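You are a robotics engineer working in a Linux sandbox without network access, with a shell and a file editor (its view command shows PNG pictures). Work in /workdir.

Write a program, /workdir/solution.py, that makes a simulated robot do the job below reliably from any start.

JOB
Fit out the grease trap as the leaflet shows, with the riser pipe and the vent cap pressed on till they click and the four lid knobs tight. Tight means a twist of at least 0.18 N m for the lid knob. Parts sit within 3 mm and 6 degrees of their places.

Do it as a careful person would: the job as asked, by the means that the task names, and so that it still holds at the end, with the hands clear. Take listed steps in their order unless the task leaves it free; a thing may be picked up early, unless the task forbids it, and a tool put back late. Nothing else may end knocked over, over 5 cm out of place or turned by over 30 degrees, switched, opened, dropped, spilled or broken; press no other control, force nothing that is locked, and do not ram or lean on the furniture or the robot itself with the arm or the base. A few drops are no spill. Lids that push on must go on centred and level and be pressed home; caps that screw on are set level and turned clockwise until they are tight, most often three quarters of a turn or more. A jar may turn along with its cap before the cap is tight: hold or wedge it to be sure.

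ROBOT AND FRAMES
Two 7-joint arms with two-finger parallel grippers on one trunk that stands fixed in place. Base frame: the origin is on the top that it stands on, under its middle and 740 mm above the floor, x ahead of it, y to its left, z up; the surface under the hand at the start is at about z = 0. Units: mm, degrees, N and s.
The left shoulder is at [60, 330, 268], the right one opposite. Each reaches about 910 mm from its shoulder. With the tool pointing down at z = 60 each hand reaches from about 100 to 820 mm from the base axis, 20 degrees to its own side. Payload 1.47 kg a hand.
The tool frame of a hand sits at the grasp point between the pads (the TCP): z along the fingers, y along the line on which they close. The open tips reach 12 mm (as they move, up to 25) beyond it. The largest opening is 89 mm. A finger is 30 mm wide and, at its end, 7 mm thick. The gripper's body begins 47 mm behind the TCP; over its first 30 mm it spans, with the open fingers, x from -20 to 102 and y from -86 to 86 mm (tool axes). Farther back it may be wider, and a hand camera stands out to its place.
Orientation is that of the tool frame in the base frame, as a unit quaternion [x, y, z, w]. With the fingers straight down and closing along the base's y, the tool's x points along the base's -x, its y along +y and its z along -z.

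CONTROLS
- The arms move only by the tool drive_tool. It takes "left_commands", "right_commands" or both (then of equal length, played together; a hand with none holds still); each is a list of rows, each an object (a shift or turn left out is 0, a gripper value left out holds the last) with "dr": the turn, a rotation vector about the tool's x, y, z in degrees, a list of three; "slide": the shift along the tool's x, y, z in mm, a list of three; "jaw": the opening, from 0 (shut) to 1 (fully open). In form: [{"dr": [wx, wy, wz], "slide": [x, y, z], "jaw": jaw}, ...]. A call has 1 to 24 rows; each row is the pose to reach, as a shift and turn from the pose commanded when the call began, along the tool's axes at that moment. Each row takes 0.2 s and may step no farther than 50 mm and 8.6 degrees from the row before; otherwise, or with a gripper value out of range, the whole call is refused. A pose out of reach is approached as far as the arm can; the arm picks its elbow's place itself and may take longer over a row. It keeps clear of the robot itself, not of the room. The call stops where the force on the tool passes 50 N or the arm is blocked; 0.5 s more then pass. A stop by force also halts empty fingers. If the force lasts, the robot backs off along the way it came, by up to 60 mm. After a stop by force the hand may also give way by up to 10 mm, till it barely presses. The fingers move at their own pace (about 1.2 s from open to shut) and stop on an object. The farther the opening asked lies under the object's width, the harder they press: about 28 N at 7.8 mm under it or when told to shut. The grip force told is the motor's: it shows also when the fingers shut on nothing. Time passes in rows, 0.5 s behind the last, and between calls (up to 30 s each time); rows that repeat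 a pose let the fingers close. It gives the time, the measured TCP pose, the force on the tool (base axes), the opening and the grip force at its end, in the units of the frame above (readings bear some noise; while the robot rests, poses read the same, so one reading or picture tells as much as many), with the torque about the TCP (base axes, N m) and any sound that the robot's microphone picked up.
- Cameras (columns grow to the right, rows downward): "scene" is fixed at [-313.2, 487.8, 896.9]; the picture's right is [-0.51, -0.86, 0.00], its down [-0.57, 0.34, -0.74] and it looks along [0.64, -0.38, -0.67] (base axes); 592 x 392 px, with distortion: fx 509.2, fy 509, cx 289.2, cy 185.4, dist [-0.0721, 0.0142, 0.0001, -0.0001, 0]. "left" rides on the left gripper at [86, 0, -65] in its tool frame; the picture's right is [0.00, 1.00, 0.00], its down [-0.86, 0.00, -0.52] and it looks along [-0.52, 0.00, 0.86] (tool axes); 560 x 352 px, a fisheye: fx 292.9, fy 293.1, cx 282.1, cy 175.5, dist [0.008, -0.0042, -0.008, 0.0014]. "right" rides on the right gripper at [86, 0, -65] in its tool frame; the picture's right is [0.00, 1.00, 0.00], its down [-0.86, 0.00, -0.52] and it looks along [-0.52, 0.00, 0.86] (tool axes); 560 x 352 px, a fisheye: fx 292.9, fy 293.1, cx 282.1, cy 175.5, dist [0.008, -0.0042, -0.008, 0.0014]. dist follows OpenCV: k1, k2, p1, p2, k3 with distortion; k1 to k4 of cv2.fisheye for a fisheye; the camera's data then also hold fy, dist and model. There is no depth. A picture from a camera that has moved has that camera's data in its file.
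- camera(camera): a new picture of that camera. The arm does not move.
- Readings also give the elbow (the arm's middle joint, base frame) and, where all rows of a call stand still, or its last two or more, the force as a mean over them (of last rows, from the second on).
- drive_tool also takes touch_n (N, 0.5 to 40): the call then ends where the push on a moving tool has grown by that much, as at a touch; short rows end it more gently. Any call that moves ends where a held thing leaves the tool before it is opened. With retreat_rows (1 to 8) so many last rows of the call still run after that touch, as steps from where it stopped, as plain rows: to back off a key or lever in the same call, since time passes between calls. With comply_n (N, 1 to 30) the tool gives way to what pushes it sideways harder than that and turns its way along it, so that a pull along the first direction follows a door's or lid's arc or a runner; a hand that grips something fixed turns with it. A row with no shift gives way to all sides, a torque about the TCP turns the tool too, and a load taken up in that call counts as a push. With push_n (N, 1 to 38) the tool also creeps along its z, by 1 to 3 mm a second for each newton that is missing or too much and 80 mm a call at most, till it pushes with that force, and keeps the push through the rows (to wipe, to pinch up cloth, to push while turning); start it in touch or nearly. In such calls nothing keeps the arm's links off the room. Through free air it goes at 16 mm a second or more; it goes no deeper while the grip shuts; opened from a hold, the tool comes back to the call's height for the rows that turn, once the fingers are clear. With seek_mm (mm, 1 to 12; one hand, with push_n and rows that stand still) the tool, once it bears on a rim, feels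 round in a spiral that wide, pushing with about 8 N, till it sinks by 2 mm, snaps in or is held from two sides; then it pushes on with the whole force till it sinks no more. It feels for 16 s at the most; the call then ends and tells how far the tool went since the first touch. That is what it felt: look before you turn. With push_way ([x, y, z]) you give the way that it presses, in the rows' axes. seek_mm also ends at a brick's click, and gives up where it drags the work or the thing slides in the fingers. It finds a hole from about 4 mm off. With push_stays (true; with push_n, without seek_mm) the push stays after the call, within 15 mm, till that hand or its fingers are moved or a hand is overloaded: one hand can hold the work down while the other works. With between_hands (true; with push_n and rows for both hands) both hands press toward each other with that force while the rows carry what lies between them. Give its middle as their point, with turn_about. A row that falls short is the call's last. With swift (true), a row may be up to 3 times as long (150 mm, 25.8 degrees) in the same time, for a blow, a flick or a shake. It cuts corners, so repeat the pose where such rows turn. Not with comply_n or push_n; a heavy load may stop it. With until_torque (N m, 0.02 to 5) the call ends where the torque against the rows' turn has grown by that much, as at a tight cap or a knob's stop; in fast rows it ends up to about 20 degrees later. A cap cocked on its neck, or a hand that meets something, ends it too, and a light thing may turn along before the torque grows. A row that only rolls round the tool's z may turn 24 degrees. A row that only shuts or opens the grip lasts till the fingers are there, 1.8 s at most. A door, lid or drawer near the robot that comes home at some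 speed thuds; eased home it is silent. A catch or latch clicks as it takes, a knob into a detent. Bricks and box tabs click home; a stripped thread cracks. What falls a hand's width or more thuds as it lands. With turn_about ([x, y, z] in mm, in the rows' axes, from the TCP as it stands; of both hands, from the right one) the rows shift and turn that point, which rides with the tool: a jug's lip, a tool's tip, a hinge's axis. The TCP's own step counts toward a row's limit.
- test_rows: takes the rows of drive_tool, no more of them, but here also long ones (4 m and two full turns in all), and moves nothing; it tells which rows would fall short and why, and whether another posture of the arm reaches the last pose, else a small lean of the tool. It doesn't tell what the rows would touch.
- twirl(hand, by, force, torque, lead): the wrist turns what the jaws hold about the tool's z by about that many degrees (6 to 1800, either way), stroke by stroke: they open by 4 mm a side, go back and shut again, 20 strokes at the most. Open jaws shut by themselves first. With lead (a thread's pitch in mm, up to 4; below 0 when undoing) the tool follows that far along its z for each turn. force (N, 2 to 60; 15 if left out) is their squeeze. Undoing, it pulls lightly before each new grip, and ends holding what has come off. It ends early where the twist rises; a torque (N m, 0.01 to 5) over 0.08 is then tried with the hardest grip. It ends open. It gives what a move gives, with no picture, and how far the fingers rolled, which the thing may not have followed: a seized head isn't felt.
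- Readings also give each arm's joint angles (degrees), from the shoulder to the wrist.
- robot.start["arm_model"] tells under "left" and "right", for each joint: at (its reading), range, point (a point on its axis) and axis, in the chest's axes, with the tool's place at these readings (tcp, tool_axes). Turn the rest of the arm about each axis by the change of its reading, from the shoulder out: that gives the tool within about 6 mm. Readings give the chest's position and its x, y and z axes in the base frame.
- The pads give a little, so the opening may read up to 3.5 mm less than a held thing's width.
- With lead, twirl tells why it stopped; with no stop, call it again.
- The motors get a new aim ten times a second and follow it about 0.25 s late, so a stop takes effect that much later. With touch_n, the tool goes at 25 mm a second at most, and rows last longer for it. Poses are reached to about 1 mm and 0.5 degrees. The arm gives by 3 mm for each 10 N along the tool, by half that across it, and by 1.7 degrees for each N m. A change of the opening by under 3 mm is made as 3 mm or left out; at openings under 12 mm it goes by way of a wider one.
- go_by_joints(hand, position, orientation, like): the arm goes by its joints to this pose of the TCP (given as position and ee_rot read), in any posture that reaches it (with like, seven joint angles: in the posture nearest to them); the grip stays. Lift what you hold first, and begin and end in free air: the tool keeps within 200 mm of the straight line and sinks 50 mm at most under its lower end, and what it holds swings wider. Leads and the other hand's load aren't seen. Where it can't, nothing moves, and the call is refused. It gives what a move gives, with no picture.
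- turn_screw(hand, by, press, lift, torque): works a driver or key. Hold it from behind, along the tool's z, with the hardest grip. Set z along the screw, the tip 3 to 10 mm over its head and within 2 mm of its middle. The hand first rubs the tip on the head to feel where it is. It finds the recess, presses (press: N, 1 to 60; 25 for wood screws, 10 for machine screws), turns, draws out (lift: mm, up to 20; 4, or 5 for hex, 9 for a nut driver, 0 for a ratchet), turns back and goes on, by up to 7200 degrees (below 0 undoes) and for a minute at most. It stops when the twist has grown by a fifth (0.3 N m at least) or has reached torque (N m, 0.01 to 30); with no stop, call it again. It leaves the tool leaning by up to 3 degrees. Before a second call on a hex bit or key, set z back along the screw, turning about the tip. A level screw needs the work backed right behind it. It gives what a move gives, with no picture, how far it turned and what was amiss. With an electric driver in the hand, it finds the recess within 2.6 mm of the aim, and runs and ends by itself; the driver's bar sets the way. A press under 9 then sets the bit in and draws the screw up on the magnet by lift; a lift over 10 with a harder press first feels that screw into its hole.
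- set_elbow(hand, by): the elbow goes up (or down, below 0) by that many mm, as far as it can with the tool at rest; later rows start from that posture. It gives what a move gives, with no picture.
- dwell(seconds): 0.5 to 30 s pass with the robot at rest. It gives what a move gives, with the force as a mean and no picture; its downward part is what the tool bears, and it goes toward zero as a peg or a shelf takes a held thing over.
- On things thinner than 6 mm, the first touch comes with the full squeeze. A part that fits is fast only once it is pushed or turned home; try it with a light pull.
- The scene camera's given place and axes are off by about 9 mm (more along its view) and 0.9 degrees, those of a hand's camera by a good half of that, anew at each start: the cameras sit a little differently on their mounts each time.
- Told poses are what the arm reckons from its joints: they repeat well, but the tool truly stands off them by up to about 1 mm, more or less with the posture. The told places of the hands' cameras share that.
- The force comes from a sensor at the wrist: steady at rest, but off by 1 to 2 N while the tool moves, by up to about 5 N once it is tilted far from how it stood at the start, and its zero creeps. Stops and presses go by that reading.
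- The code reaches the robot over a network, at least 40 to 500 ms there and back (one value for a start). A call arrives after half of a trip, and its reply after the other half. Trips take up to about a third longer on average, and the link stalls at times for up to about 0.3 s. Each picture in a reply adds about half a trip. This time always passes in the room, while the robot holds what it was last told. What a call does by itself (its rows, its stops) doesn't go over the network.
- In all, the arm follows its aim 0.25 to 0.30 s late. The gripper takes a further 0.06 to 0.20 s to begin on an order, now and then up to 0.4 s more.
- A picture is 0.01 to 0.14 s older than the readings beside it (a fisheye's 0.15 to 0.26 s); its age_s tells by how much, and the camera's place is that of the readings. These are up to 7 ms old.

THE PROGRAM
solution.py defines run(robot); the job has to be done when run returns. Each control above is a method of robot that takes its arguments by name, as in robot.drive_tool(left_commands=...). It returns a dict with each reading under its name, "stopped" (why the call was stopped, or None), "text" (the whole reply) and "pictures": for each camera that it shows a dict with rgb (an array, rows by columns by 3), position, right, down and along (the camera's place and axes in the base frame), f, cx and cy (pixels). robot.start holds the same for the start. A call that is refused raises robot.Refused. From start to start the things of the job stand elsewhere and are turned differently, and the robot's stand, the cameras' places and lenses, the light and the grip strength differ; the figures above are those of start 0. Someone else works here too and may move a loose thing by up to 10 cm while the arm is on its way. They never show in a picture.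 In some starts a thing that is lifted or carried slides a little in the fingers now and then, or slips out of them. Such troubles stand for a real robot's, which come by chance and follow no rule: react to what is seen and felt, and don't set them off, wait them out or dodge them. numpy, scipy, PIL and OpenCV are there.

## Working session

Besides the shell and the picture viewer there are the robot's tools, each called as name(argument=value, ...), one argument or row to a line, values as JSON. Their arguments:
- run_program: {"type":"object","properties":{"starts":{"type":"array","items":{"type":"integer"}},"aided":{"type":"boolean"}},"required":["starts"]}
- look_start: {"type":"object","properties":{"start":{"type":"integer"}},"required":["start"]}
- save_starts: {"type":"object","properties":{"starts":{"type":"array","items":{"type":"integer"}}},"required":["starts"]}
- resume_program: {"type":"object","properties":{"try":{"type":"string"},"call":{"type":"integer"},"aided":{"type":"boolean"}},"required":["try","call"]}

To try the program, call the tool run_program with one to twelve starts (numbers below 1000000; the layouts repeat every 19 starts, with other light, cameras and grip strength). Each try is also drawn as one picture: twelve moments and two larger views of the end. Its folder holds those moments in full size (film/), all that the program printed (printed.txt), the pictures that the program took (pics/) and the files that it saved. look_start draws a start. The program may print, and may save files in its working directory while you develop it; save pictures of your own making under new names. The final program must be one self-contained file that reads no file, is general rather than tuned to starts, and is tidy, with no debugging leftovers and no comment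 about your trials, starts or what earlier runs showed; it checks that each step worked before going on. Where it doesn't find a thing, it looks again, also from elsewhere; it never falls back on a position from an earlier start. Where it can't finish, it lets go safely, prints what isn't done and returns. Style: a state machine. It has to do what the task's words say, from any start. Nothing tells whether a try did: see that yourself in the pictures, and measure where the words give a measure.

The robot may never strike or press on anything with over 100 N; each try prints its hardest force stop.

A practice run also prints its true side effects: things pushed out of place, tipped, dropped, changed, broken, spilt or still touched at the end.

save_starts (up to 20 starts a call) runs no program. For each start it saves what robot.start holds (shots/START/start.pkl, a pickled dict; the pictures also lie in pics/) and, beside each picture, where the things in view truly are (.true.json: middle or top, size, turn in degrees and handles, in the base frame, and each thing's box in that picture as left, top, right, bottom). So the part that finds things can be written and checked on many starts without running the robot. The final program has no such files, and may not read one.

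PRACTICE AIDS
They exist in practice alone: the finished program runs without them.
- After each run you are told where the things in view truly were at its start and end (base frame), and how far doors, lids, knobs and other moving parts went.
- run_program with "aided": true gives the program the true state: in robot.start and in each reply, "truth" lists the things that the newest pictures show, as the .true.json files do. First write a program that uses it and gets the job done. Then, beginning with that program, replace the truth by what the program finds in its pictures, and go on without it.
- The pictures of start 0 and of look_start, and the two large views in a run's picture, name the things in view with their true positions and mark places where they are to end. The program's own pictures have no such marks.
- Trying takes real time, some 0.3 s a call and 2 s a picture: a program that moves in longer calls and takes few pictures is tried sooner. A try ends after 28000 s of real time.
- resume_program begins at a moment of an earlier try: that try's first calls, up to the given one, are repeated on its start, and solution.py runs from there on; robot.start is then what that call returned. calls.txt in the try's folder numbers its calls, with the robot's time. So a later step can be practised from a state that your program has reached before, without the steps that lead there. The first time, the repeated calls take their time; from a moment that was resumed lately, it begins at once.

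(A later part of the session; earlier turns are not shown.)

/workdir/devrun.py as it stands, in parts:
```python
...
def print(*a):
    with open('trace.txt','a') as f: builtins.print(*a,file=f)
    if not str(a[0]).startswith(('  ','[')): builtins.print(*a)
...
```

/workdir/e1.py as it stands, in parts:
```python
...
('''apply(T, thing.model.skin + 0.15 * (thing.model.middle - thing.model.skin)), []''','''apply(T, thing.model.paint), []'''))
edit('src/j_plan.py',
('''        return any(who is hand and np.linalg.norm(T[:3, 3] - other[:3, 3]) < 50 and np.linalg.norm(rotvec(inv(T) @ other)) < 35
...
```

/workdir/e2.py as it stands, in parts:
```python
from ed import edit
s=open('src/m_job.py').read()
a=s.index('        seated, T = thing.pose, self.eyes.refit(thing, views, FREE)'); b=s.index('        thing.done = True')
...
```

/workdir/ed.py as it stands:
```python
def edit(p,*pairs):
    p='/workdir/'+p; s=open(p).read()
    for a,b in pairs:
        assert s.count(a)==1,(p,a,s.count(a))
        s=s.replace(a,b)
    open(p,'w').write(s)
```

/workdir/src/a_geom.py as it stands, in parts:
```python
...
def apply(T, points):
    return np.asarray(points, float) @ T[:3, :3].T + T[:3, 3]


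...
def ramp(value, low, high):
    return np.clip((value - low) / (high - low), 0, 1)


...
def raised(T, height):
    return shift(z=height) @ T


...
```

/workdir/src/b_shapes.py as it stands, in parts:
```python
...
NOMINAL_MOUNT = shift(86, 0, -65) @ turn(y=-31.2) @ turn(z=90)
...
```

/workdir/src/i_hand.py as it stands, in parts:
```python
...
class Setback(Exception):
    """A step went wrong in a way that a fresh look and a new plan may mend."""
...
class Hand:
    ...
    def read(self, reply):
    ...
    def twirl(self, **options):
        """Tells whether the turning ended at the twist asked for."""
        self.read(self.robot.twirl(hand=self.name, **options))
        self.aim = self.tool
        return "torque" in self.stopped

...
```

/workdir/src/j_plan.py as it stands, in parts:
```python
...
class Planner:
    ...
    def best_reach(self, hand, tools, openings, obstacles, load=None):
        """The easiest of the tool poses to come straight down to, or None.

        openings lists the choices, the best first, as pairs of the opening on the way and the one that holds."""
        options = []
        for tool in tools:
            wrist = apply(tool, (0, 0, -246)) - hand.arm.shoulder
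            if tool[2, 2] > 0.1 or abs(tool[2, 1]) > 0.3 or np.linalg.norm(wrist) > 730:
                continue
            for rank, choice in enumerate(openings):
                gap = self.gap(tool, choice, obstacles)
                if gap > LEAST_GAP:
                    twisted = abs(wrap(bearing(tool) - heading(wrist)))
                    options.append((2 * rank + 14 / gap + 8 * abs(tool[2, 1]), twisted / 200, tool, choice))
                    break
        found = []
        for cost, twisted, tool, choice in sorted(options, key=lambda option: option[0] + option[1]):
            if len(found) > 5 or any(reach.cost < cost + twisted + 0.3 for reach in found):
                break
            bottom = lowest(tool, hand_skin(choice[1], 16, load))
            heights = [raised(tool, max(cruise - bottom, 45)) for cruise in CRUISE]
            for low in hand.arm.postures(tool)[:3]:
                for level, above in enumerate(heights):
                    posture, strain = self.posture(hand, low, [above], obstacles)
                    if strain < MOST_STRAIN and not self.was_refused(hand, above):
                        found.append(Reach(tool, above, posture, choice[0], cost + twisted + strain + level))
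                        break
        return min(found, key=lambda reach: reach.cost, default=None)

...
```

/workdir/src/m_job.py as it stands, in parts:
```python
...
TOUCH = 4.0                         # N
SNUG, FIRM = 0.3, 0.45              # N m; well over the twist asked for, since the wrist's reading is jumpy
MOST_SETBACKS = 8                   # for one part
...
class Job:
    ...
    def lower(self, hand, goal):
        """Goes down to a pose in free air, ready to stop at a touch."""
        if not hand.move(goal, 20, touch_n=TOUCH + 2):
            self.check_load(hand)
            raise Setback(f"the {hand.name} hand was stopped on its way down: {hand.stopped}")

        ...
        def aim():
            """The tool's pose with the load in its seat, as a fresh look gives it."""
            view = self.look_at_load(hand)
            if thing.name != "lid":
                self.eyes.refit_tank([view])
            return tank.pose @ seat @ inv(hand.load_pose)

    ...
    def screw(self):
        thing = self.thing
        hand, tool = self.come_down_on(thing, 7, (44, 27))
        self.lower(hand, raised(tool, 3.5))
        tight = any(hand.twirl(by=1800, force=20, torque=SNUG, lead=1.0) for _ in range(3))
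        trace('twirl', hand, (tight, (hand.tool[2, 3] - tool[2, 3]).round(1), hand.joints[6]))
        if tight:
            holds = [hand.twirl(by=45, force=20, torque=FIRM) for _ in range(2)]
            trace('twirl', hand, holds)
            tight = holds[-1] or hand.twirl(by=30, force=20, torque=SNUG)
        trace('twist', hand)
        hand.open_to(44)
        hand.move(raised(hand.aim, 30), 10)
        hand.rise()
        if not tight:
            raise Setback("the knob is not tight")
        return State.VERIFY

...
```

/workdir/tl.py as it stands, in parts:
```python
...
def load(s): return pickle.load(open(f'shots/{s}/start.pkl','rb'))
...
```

run_program(
  starts=[61,66],
  aided=true,
)

```text
start 61: the program ran to its end; ended at 1819 s after 675 calls; force stops 0; side effects: none; picture: runs/022_start61/film.png
truly, at the start (base frame, mm): grease trap tank middle [285.0, -210.0, 67.0], turned -90.0 degrees; inlet baffle middle [347.0, 195.0, 59.0], turned -78.0 degrees; outlet baffle middle [357.0, 146.0, 57.0], turned -78.0 degrees; strainer basket middle [380.0, 59.0, 59.0], turned -78.0 degrees; trap lid middle [275.0, -533.0, 38.0], turned -132.0 degrees; riser pipe middle [418.0, -74.0, 19.0], turned -4.0 degrees; lid knob middle [210.0, -37.0, 18.0], turned -16.0 degrees; lid knob middle [75.0, 228.0, 10.0], turned 94.0 degrees; lid knob middle [233.0, 279.0, 10.0], turned -134.0 degrees; lid knob middle [36.0, -116.0, 10.0], turned -44.0 degrees; vent cap middle [242.0, 93.0, 18.0], turned -84.0 degrees; leaflet middle [560.0, -213.0, 133.0], turned -90.0 degrees; trap parts board middle [305.0, 100.0, 17.0], turned -78.0 degrees; trap lid board middle [304.0, -512.0, 9.0], turned -82.0 degrees
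truly, at the end (base frame, mm): grease trap tank middle [285.0, -210.0, 67.0], turned -90.0 degrees; trap lid middle [286.0, -211.0, 138.0], turned -90.0 degrees; lid knob middle [200.0, -110.0, 131.0], turned -19.0 degrees; lid knob middle [370.0, -110.0, 131.0], turned -20.0 degrees; lid knob middle [370.0, -310.0, 131.0], turned 107.0 degrees; lid knob middle [200.0, -310.0, 131.0], turned 88.0 degrees; vent cap middle [286.0, -301.0, 134.0], turned -99.0 degrees; orange work t-shirt middle [262.0, -818.0, 44.0], its own corners (two of the hem, then the upper outer ends) [[270.0, -912.0, 3.0], [244.0, -808.0, 2.0], [391.0, -899.0, 12.0], [202.0, -887.0, 1.0]], the middle of its top edge [294.0, -708.0, 5.0], 12% lying open
truly, parts that move: tile snapper lever turns from 0 (shut) to 55 (open) degrees: -0 at the start, -0 to -0 on the way, -0 at the end
Setback in SCREW: the knob is not tight
Setback in SCREW: the knob is not tight
The grease trap is fitted out.

start 66: the program ran to its end; ended at 1642 s after 586 calls; force stops 0; side effects: none; picture: runs/022_start66/film.png
truly, at the start (base frame, mm): grease trap tank middle [335.0, -160.0, 67.0], turned -90.0 degrees; inlet baffle middle [396.0, 245.0, 59.0], turned -78.0 degrees; outlet baffle middle [407.0, 196.0, 57.0], turned -78.0 degrees; strainer basket middle [430.0, 109.0, 59.0], turned -78.0 degrees; trap lid middle [306.0, -492.0, 38.0], turned 14.0 degrees; riser pipe middle [277.0, 347.0, 19.0], turned 121.0 degrees; lid knob middle [347.0, 66.0, 18.0], turned 55.0 degrees; lid knob middle [154.0, 238.0, 10.0], turned 100.0 degrees; lid knob middle [562.0, 232.0, 10.0], turned -53.0 degrees; lid knob middle [178.0, 30.0, 10.0], turned -1.0 degrees; vent cap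 middle [297.0, 147.0, 18.0], turned -78.0 degrees; trap parts board middle [355.0, 150.0, 17.0], turned -78.0 degrees; leaflet middle [606.0, -183.0, 133.0], turned -90.0 degrees
truly, at the end (base frame, mm): grease trap tank middle [335.0, -160.0, 67.0], turned -90.0 degrees; trap lid middle [335.0, -160.0, 138.0], turned -90.0 degrees; lid knob middle [420.0, -260.0, 131.0], turned 96.0 degrees; lid knob middle [250.0, -260.0, 131.0], turned 81.0 degrees; lid knob middle [250.0, -60.0, 131.0], turned -138.0 degrees; lid knob middle [420.0, -60.0, 131.0], turned 12.0 degrees; vent cap middle [336.0, -250.0, 134.0], turned -169.0 degrees
truly, parts that move: tile snapper lever turns from 0 (shut) to 55 (open) degrees: -0 at the start, -0 to -0 on the way, -0 at the end; snapper wheel stem slides from 0 (shut) to 4 (open) mm: -0 at the start, -0 to -0 on the way, -0 at the end
The grease trap is fitted out.
```

```bash
cd /workdir && for s in 61 66; do grep -E "twirl|twist|verify|Setback|refused|left out|sought|eased|press " runs/022_start$s/trace.txt | cut -c1-190; echo; done
```

```text
   145 press touch left 1.0 
   146 press left (14, (0.8), 0, array([-2. ,  4.7, 14.7]), 25.5) 
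   147 press left (24, (0.9), 0, array([-2.9,  7.1, 23.2]), 23.2) 
   148 press left (32, (-0.6), 1, array([-5.3, 15.1, 32.3]), 24.8) 
   157 verify riser (array([ 0.82, -0.16,  0.82]), 0.4, 0.0) 
   192 verify inlet baffle (array([ 0.39,  0.66, -0.05]), 0.2, 0.0) 
   226 verify outlet baffle (array([-0.61, -0.69, -0.24]), 0.1, 0.0) 
   260 verify basket (array([ 0.13,  0.38, -0.46]), 0.3, 0.0) 
   303 verify lid (array([ 1.64, -0.94, -0.22]), 0.2, 4.0) 
   335 sought right ((3.9), array([-0.1,  0.2,  0.6])) 
   347 twirl right (True, (-0.6), (6.2)) [(2.0, 131.0)]
   349 twirl right [True, True] [(-17.0, 131.0)]
   349 twist right  [(-17.0, 131.0)] [np.float64(0.54), np.float64(0.63), np.float64(0.68), np.float64(0.58), np.float64(0.41), np.float64(0.42), np.float64(0.42), np.float64(0.5)] mean 0.50
   367 verify knob (array([-1.05,  0.11,  0.52]), 4.7, 0.0) 
   404 sought left ((2.7), array([ 0.5, -1.3,  0.7])) 
   409 refused left (array([  74.,   40.,    6.,   66.,   -4.,   75., -160.]), array([  78.,   40.,    0.,   63.,    0.,   77., -147.])) 
   410 refused left (array([  74.,   40.,    6.,   66.,   -4.,   75., -160.]), array([  78.,    5.,    0.,   70.,    0.,  105., -147.])) 
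   421 twirl left (False, (3.6), (-145.2)) [(121.0, 135.0)]
   421 twist left  [(121.0, 135.0)] [np.float64(0.04), np.float64(0.04), np.float64(0.04), np.float64(0.03), np.float64(0.03), np.float64(0.03), np.float64(0.03), np.float64(0.04)] mean 0.03
Setback in SCREW: the knob is not tight
   435 refused left (array([  74.,   40.,    7.,   65.,   -4.,   74., -156.]), array([  78.,   40.,    0.,   63.,    0.,   77., -147.])) 
   445 twirl left (False, (3.4), (-145.6)) [(110.0, 135.0)]
   445 twist left  [(110.0, 135.0)] [np.float64(0.04), np.float64(0.03), np.float64(0.03), np.float64(0.03), np.float64(0.04), np.float64(0.03), np.float64(0.03), np.float64(0.03)] mean 0.03
Setback in SCREW: the knob is not tight
   459 refused left (array([  73.,   40.,    7.,   66.,   -5.,   74., -156.]), array([ 80.,   5.,   0.,  70.,   0., 105., -83.])) 
   469 twirl left (True, (-2.8), (121.7)) [(110.0, 131.0)]
   471 twirl left [True, True] [(93.0, 131.0)]
   471 twist left  [(93.0, 131.0)] [np.float64(0.35), np.float64(0.44), np.float64(0.45), np.float64(0.6), np.float64(0.56), np.float64(0.58), np.float64(0.49), np.float64(0.56)] mean 0.54 t
   490 verify knob (array([-0.22,  0.94,  0.47]), 3.1, 0.0) 
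   527 sought right ((3.9), array([-0.2, -0.7, -0.6])) 
   539 twirl right (True, (-1.1), (104.2)) [(130.0, 131.0)]
   541 twirl right [True, True] [(112.0, 131.0)]
   541 twist right  [(112.0, 131.0)] [np.float64(0.51), np.float64(0.45), np.float64(0.55), np.float64(0.73), np.float64(0.67), np.float64(0.46), np.float64(0.57), np.float64(0.49)] mean 0.5
   559 verify knob (array([-1.32,  0.41,  0.01]), 3.0, 0.0) 
   593 sought left ((4.3), array([-0.4, -2.9,  1.7])) 
   605 twirl left (True, (-1.3), (7.4)) [(0.0, 131.0)]
   607 twirl left [True, True] [(-13.0, 131.0)]
   607 twist left  [(-13.0, 131.0)] [np.float64(0.45), np.float64(0.53), np.float64(0.61), np.float64(0.73), np.float64(0.7), np.float64(0.64), np.float64(0.61), np.float64(0.44)] mean 0.62 
   625 verify knob (array([0.55, 1.51, 0.57]), 0.7, 0.0) 
   660 press touch left 1.6 
   661 press left (14, (1.3), 0, array([-2. ,  3.2, 13.9]), 0.0) 
   662 press left (24, (1.0), 0, array([-3.1,  8.8, 23.9]), 0.0) 
   663 press left (32, (-0.0), 1, array([-5.9, 15.7, 31.9]), 0.0) 
   672 verify cap (array([-0.08, -1.05,  0.23]), 1.7, 0.0) 

   115 sought left ((2.5), array([-0.3,  0.3,  1. ])) 
   127 press touch left 2.0 
   128 press left (14, (1.7), 0, array([-2.2,  4.4, 14.8]), 25.6) 
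   129 press left (24, (0.3), 1, array([-3.8, 11. , 23.8]), 24.8) 
   138 verify riser (array([ 0.6 , -0.04,  1.5 ]), 0.5, 0.0) 
   172 verify inlet baffle (array([-0.1 ,  0.76,  1.08]), 0.2, 0.0) 
   206 verify outlet baffle (array([ 0.14, -1.08,  0.61]), 0.2, 0.0) 
   240 verify basket (array([-0.12, -0.93,  0.34]), 0.5, 0.0) 
   282 verify lid (array([-0.04,  1.24, -0.07]), 0.4, 4.0) 
   315 eased right ((1.7), array([-1.5,  0.2,  9.8])) 
   333 twirl left (True, (-3.7), (-106.5)) [(98.0, 131.0)]
   335 twirl left [True, True] [(88.0, 131.0)]
   335 twist left  [(88.0, 131.0)] [np.float64(0.42), np.float64(0.46), np.float64(0.49), np.float64(0.41), np.float64(0.49), np.float64(0.43), np.float64(0.48), np.float64(0.51)] mean 0.47 
   354 verify knob (array([-0.81,  0.3 ,  1.04]), 0.5, 0.0) 
   391 twirl left (True, (-2.6), (-112.4)) [(30.0, 131.0)]
   393 twirl left [True, True] [(18.0, 131.0)]
   393 twist left  [(18.0, 131.0)] [np.float64(0.47), np.float64(0.54), np.float64(0.47), np.float64(0.48), np.float64(0.67), np.float64(0.66), np.float64(0.56), np.float64(0.61)] mean 0.58 
   411 verify knob (array([ 0.1 , -0.49,  0.86]), 2.9, 0.0) 
   453 twirl left (True, (0.8), (10.3)) [(-121.0, 131.0)]
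   455 twirl left [True, True] [(-135.0, 131.0)]
   455 twist left  [(-135.0, 131.0)] [np.float64(0.31), np.float64(0.49), np.float64(0.6), np.float64(0.61), np.float64(0.6), np.float64(0.51), np.float64(0.46), np.float64(0.42)] mean 0.53 
   473 verify knob (array([0.34, 0.37, 0.98]), 2.9, 0.0) 
   513 twirl right (True, (-0.8), (-35.7)) [(113.0, 131.0)]
   515 twirl right [True, True] [(103.0, 131.0)]
   515 twist right  [(103.0, 131.0)] [np.float64(0.23), np.float64(0.31), np.float64(0.5), np.float64(0.6), np.float64(0.54), np.float64(0.43), np.float64(0.68), np.float64(0.37)] mean 0.52 
   533 verify knob (array([-1.21, -0.73,  0.4 ]), 0.8, 0.0) 
   564 sought right ((0.5), array([0.4, 0.7, 0.5])) 
   574 press touch right 1.1 
   575 press right (14, (-0.0), 1, array([-7. , -1.3, 13.9]), 0.0) 
   584 verify cap (array([ 0.02, -0.32, -0.59]), 0.4, 0.0) 
```

```bash
cd /workdir && cat > q1.py <<'EOF'
import pickle,sys,numpy as np
L=pickle.load(open(f'runs/{sys.argv[1]}/log.pkl','rb')); a,b=int(sys.argv[2]),int(sys.argv[3])
import os
base=int(open(f'runs/{sys.argv[1]}/base.txt').read()) if os.path.exists(f'runs/{sys.argv[1]}/base.txt') else 0
L=[x for x in L if x[0]!='note']
for i,(n,k,r) in enumerate(L):
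    i+=base
    if a<=i<=b:
        h=k.get('hand') or k.get('camera') or ('left' if 'left_commands' in k else 'right')
        kk={x:v for x,v in k.items() if x not in('left_commands','right_commands','like','orientation','position','hand','push_way')}
        rows=k.get(h+'_commands')
        if rows: kk['rows']=(len(rows),{x:np.round(v,1).tolist() for x,v in rows[-1].items()})
        if 'position' in k: kk['to']=np.round(k['position']).tolist()
        if 'refused' in r: print(i,n,h,kk,'REFUSED',r['refused'][:260]); continue
        extra=[l for l in r['text'].split('\n') if not l.startswith(('left_','right_','chest','time_s'))]
        print(i,n,h,kk,'t',r.get('time_s'),r.get(h+'_position'),np.round(r.get(h+'_joint angles',0)).tolist(),'F',r.get(h+'_ft_force'),'op',r.get(h+'_opening'),' | '.join(extra)[:230])
print([ (i+base,r['heard']) for i,(n,k,r) in enumerate(L) if r.get('heard')])
EOF
python3 q1.py 022_start61 407 422; python3 q1.py 022_start61 458 470;  python3 q1.py 022_start66 0 0
```

```text
407 drive_tool left {'rows': (1, {'slide': [-0.1, 0.0, -30.7], 'dr': [0.0, 0.0, 0.0]})} t 931.5 [199.6, -309.9, 199.7] [74.0, 40.0, 6.0, 66.0, -4.0, 75.0, -160.0] F [0.0, -0.7, 0.4] op 37.5 left hand out of reach, approached as far as the arm can: row 1 (row 1: the arm would meet the other arm; short by 15.0 mm and 0.0 degrees) | left joints allow a turn about the tool's z of: [0.0, -20.0]
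408 drive_tool left {'rows': (1, {'slide': [-0.6, 0.1, -15.3], 'dr': [0.0, 0.0, 0.0]})} t 932.4 [199.7, -310.1, 199.9] [74.0, 40.0, 6.0, 66.0, -4.0, 75.0, -160.0] F [-0.1, -0.7, 0.3] op 37.5 left hand out of reach, approached as far as the arm can: row 1 (row 1: the arm would meet the other arm; short by 15.0 mm and 0.0 degrees) | left joints allow a turn about the tool's z of: [0.0, -20.0]
409 go_by_joints left {'to': [201.0, -312.0, 210.0]} REFUSED it found no way there; nothing moved
410 go_by_joints left {'to': [160.0, -124.0, 472.0]} REFUSED it found no way there; nothing moved
411 go_by_joints left {'to': [326.0, -51.0, 472.0]} t 934.9 [326.9, -50.3, 472.1] [54.0, 5.0, 1.0, 70.0, 0.0, 105.0, -160.0] F [-0.1, -0.9, 0.1] op 37.5 
412 go_by_joints left {'to': [201.0, -312.0, 210.0]} t 936.6 [200.7, -311.4, 209.4] [76.0, 40.0, 3.0, 63.0, -2.0, 77.0, -146.0] F [0.0, -0.6, 0.0] op 37.5 
413 drive_tool left {'rows': (1, {'jaw': 0.5})} t 937.9 [200.7, -311.1, 209.8] [76.0, 40.0, 3.0, 63.0, -2.0, 77.0, -146.0] F [-0.1, -0.6, 0.2] op 43.5 left joints allow a turn about the tool's z of: [0.0, -10.0]
414 drive_tool left {'touch_n': 6.0, 'rows': (2, {'slide': [0.0, 0.0, 23.0], 'dr': [0.0, 0.0, 0.0]})} t 939.4 [200.3, -311.0, 186.2] [76.0, 40.0, 3.0, 66.0, -2.0, 73.0, -146.0] F [-0.2, -0.7, 0.4] op 43.5 left joints allow a turn about the tool's z of: [30.0, -10.0]
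415 dwell right {'seconds': 0.5} t 940.6 [57.5, -836.0, 438.1] [-146.0, 14.0, 54.0, 75.0, 12.0, 96.0, -1.0] F [-0.4, -0.8, 0.0] op 44.0 
416 camera left {'camera': 'left'} t None None 0 F None op None taken
417 drive_tool left {'rows': (1, {'slide': [0.3, 0.2, 0.0], 'dr': [0.0, 0.0, 0.0]})} t 941.7 [200.4, -311.1, 186.6] [76.0, 40.0, 3.0, 66.0, -2.0, 73.0, -146.0] F [-0.2, -0.7, 0.4] op 43.5 left joints allow a turn about the tool's z of: [30.0, -10.0]
418 drive_tool left {'touch_n': 6.0, 'rows': (2, {'slide': [0.0, -0.0, 30.5], 'dr': [0.0, 0.0, 0.0]})} t 943.6 [200.5, -310.9, 156.4] [75.0, 41.0, 4.0, 70.0, -2.0, 69.0, -145.0] F [-0.1, -0.6, 0.6] op 43.5 left joints allow a turn about the tool's z of: [30.0, -10.0]
419 twirl left {'by': 1800, 'force': 20, 'torque': 0.3, 'lead': 1.0} t 946.3 [200.7, -310.8, 156.6] [75.0, 41.0, 3.0, 70.0, -2.0, 69.0, -145.0] F [0.7, 0.5, 0.8] op 27.2 fingers rolled: 0.0 | strokes: 0 | stopped: the wrist has no room to roll
420 twirl left {'by': 1800, 'force': 20, 'torque': 0.3, 'lead': 1.0} t 948.5 [200.7, -310.8, 156.6] [75.0, 41.0, 3.0, 70.0, -2.0, 69.0, -145.0] F [0.6, -0.4, 0.5] op 27.2 fingers rolled: 0.0 | strokes: 0 | stopped: the wrist has no room to roll
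421 twirl left {'by': 1800, 'force': 20, 'torque': 0.3, 'lead': 1.0} t 950.6 [200.7, -310.8, 156.6] [75.0, 41.0, 3.0, 70.0, -2.0, 69.0, -145.0] F [0.1, -0.8, 0.7] op 27.2 fingers rolled: 0.0 | strokes: 0 | stopped: the wrist has no room to roll
422 drive_tool left {'rows': (1, {'jaw': 0.0})} t 951.5 [200.7, -310.8, 156.6] [75.0, 41.0, 3.0, 70.0, -2.0, 69.0, -145.0] F [0.0, -0.7, 0.8] op 27.2 left joints allow a turn about the tool's z of: [40.0, -10.0]
[(148, 'snap'), (663, 'snap')]
458 drive_tool left {'rows': (1, {'slide': [-0.4, 0.2, -16.3], 'dr': [0.0, 0.1, 0.3]})} t 994.1 [200.1, -310.3, 193.7] [73.0, 40.0, 7.0, 66.0, -5.0, 74.0, -156.0] F [-0.1, -0.9, 0.4] op 44.0 left hand out of reach, approached as far as the arm can: row 1 (row 1: the arm would meet the other arm; short by 16.0 mm and 0.0 degrees) | left joints allow a turn about the tool's z of: [0.0, -20.0]
459 go_by_joints left {'to': [144.0, -127.0, 472.0]} REFUSED it found no way there; nothing moved
460 go_by_joints left {'to': [325.0, -52.0, 472.0]} t 998.0 [324.8, -52.5, 471.9] [54.0, 5.0, 2.0, 70.0, -0.0, 105.0, -156.0] F [-0.1, -0.9, 0.3] op 44.0 
461 go_by_joints left {'to': [200.0, -311.0, 210.0]} t 1005.3 [200.6, -310.8, 209.4] [78.0, 40.0, -2.0, 63.0, 1.0, 77.0, 137.0] F [-0.1, -0.9, 0.3] op 44.0 
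462 drive_tool left {'touch_n': 6.0, 'rows': (2, {'slide': [0.0, 0.0, 23.0], 'dr': [0.0, 0.0, 0.0]})} t 1006.9 [200.4, -310.8, 186.6] [78.0, 40.0, -2.0, 66.0, 1.0, 74.0, 137.0] F [-0.1, -1.1, 0.6] op 44.0 left joints allow a turn about the tool's z of: [160.0, -40.0]
463 dwell right {'seconds': 0.5} t 1008.0 [57.4, -836.1, 438.3] [-146.0, 14.0, 54.0, 75.0, 12.0, 96.0, -1.0] F [-0.8, -0.7, 0.1] op 44.0 
464 camera left {'camera': 'left'} t None None 0 F None op None taken
465 drive_tool left {'rows': (1, {'slide': [0.4, 0.3, 0.0], 'dr': [0.0, 0.0, 0.0]})} t 1009.1 [200.4, -310.8, 187.1] [78.0, 40.0, -2.0, 66.0, 1.0, 74.0, 137.0] F [-0.1, -0.9, 0.5] op 44.0 left joints allow a turn about the tool's z of: [160.0, -40.0]
466 drive_tool left {'touch_n': 6.0, 'rows': (2, {'slide': [0.0, 0.0, 30.5], 'dr': [0.0, 0.0, 0.0]})} t 1011.0 [200.8, -310.5, 155.8] [78.0, 41.0, -1.0, 70.0, 1.0, 69.0, 137.0] F [-0.3, -1.0, 0.6] op 44.0 left joints allow a turn about the tool's z of: [160.0, -40.0]
467 twirl left {'by': 1800, 'force': 20, 'torque': 0.3, 'lead': 1.0} t 1072.5 [199.4, -309.6, 153.4] [63.0, 44.0, 23.0, 68.0, -16.0, 72.0, 6.0] F [-0.2, -1.0, 0.4] op 41.5 fingers rolled: 680.0 | strokes: 8
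468 twirl left {'by': 1800, 'force': 20, 'torque': 0.3, 'lead': 1.0} t 1132.8 [199.6, -310.1, 151.2] [64.0, 44.0, 22.0, 69.0, -16.0, 71.0, 6.0] F [-0.3, -1.1, 0.4] op 41.5 fingers rolled: 540.0 | strokes: 7
469 twirl left {'by': 1800, 'force': 20, 'torque': 0.3, 'lead': 1.0} t 1175.2 [198.7, -311.0, 150.2] [77.0, 42.0, 1.0, 69.0, 0.0, 70.0, 122.0] F [-0.2, -1.1, 0.5] op 42.0 fingers rolled: 219.0 | strokes: 5 | stopped: the twist at the wrist rose to the torque asked for
470 twirl left {'by': 45, 'force': 20, 'torque': 0.45} t 1188.2 [198.6, -310.3, 150.3] [76.0, 42.0, 3.0, 70.0, -2.0, 69.0, 109.0] F [-0.1, -1.0, 0.4] op 38.8 fingers rolled: 1.0 | strokes: 2 | stopped: the twist at the wrist rose to the torque asked for
[(148, 'snap'), (663, 'snap')]
0 start right {} t 0.0 [357.1, -159.8, 367.0] [58.0, -28.0, -21.0, 119.0, -10.0, 88.0, -140.0] F [0.0, 0.0, 0.0] op 88.8 
[(129, 'snap'), (575, 'snap')]
```

```bash
cd /workdir && cat > e3.py <<'EOF'
from ed import edit
edit('src/m_job.py',
('''SNUG, FIRM = 0.3, 0.45  ''','''SNUG, FIRM = 0.3, 0.42  '''),
('''        self.lower(hand, raised(tool, 3.5))
        tight = any(hand.twirl(by=1800, force=20, torque=SNUG, lead=1.0) for _ in range(3))
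''','''        for _ in range(6):
            self.lower(hand, raised(hand.aim, tool[2, 3] + 3 - hand.aim[2, 3]))
            tight = hand.twirl(by=1800, force=20, torque=SNUG, lead=1.0)
            if hand.stopped:
                break
'''),
('''        if not tight:
            raise Setback("the knob is not tight")''','''        if not tight:
            self.planner.refused.append((hand, hand.arrival))
            raise Setback("the knob is not tight")'''))
edit('src/j_plan.py',
('''                    options.append((2 * rank + 14 / gap + 8 * abs(tool[2, 1]), twisted / 200, tool, choice))
''','''                    x, y, _ = apply(tool, NOMINAL_MOUNT[:3, 3])
                    crowded = ramp(np.hypot(x - hand.arm.shoulder[0], abs(y) - abs(hand.arm.shoulder[1])), 220, 140)
                    options.append((2 * rank + 14 / gap + 8 * abs(tool[2, 1]) + 3 * crowded, twisted / 200, tool, choice))
'''))
EOF
python3 e3.py; echo "dict()" > cfg.txt; ./build.sh devlog.py devrun.py
```

```text
(no output)
```

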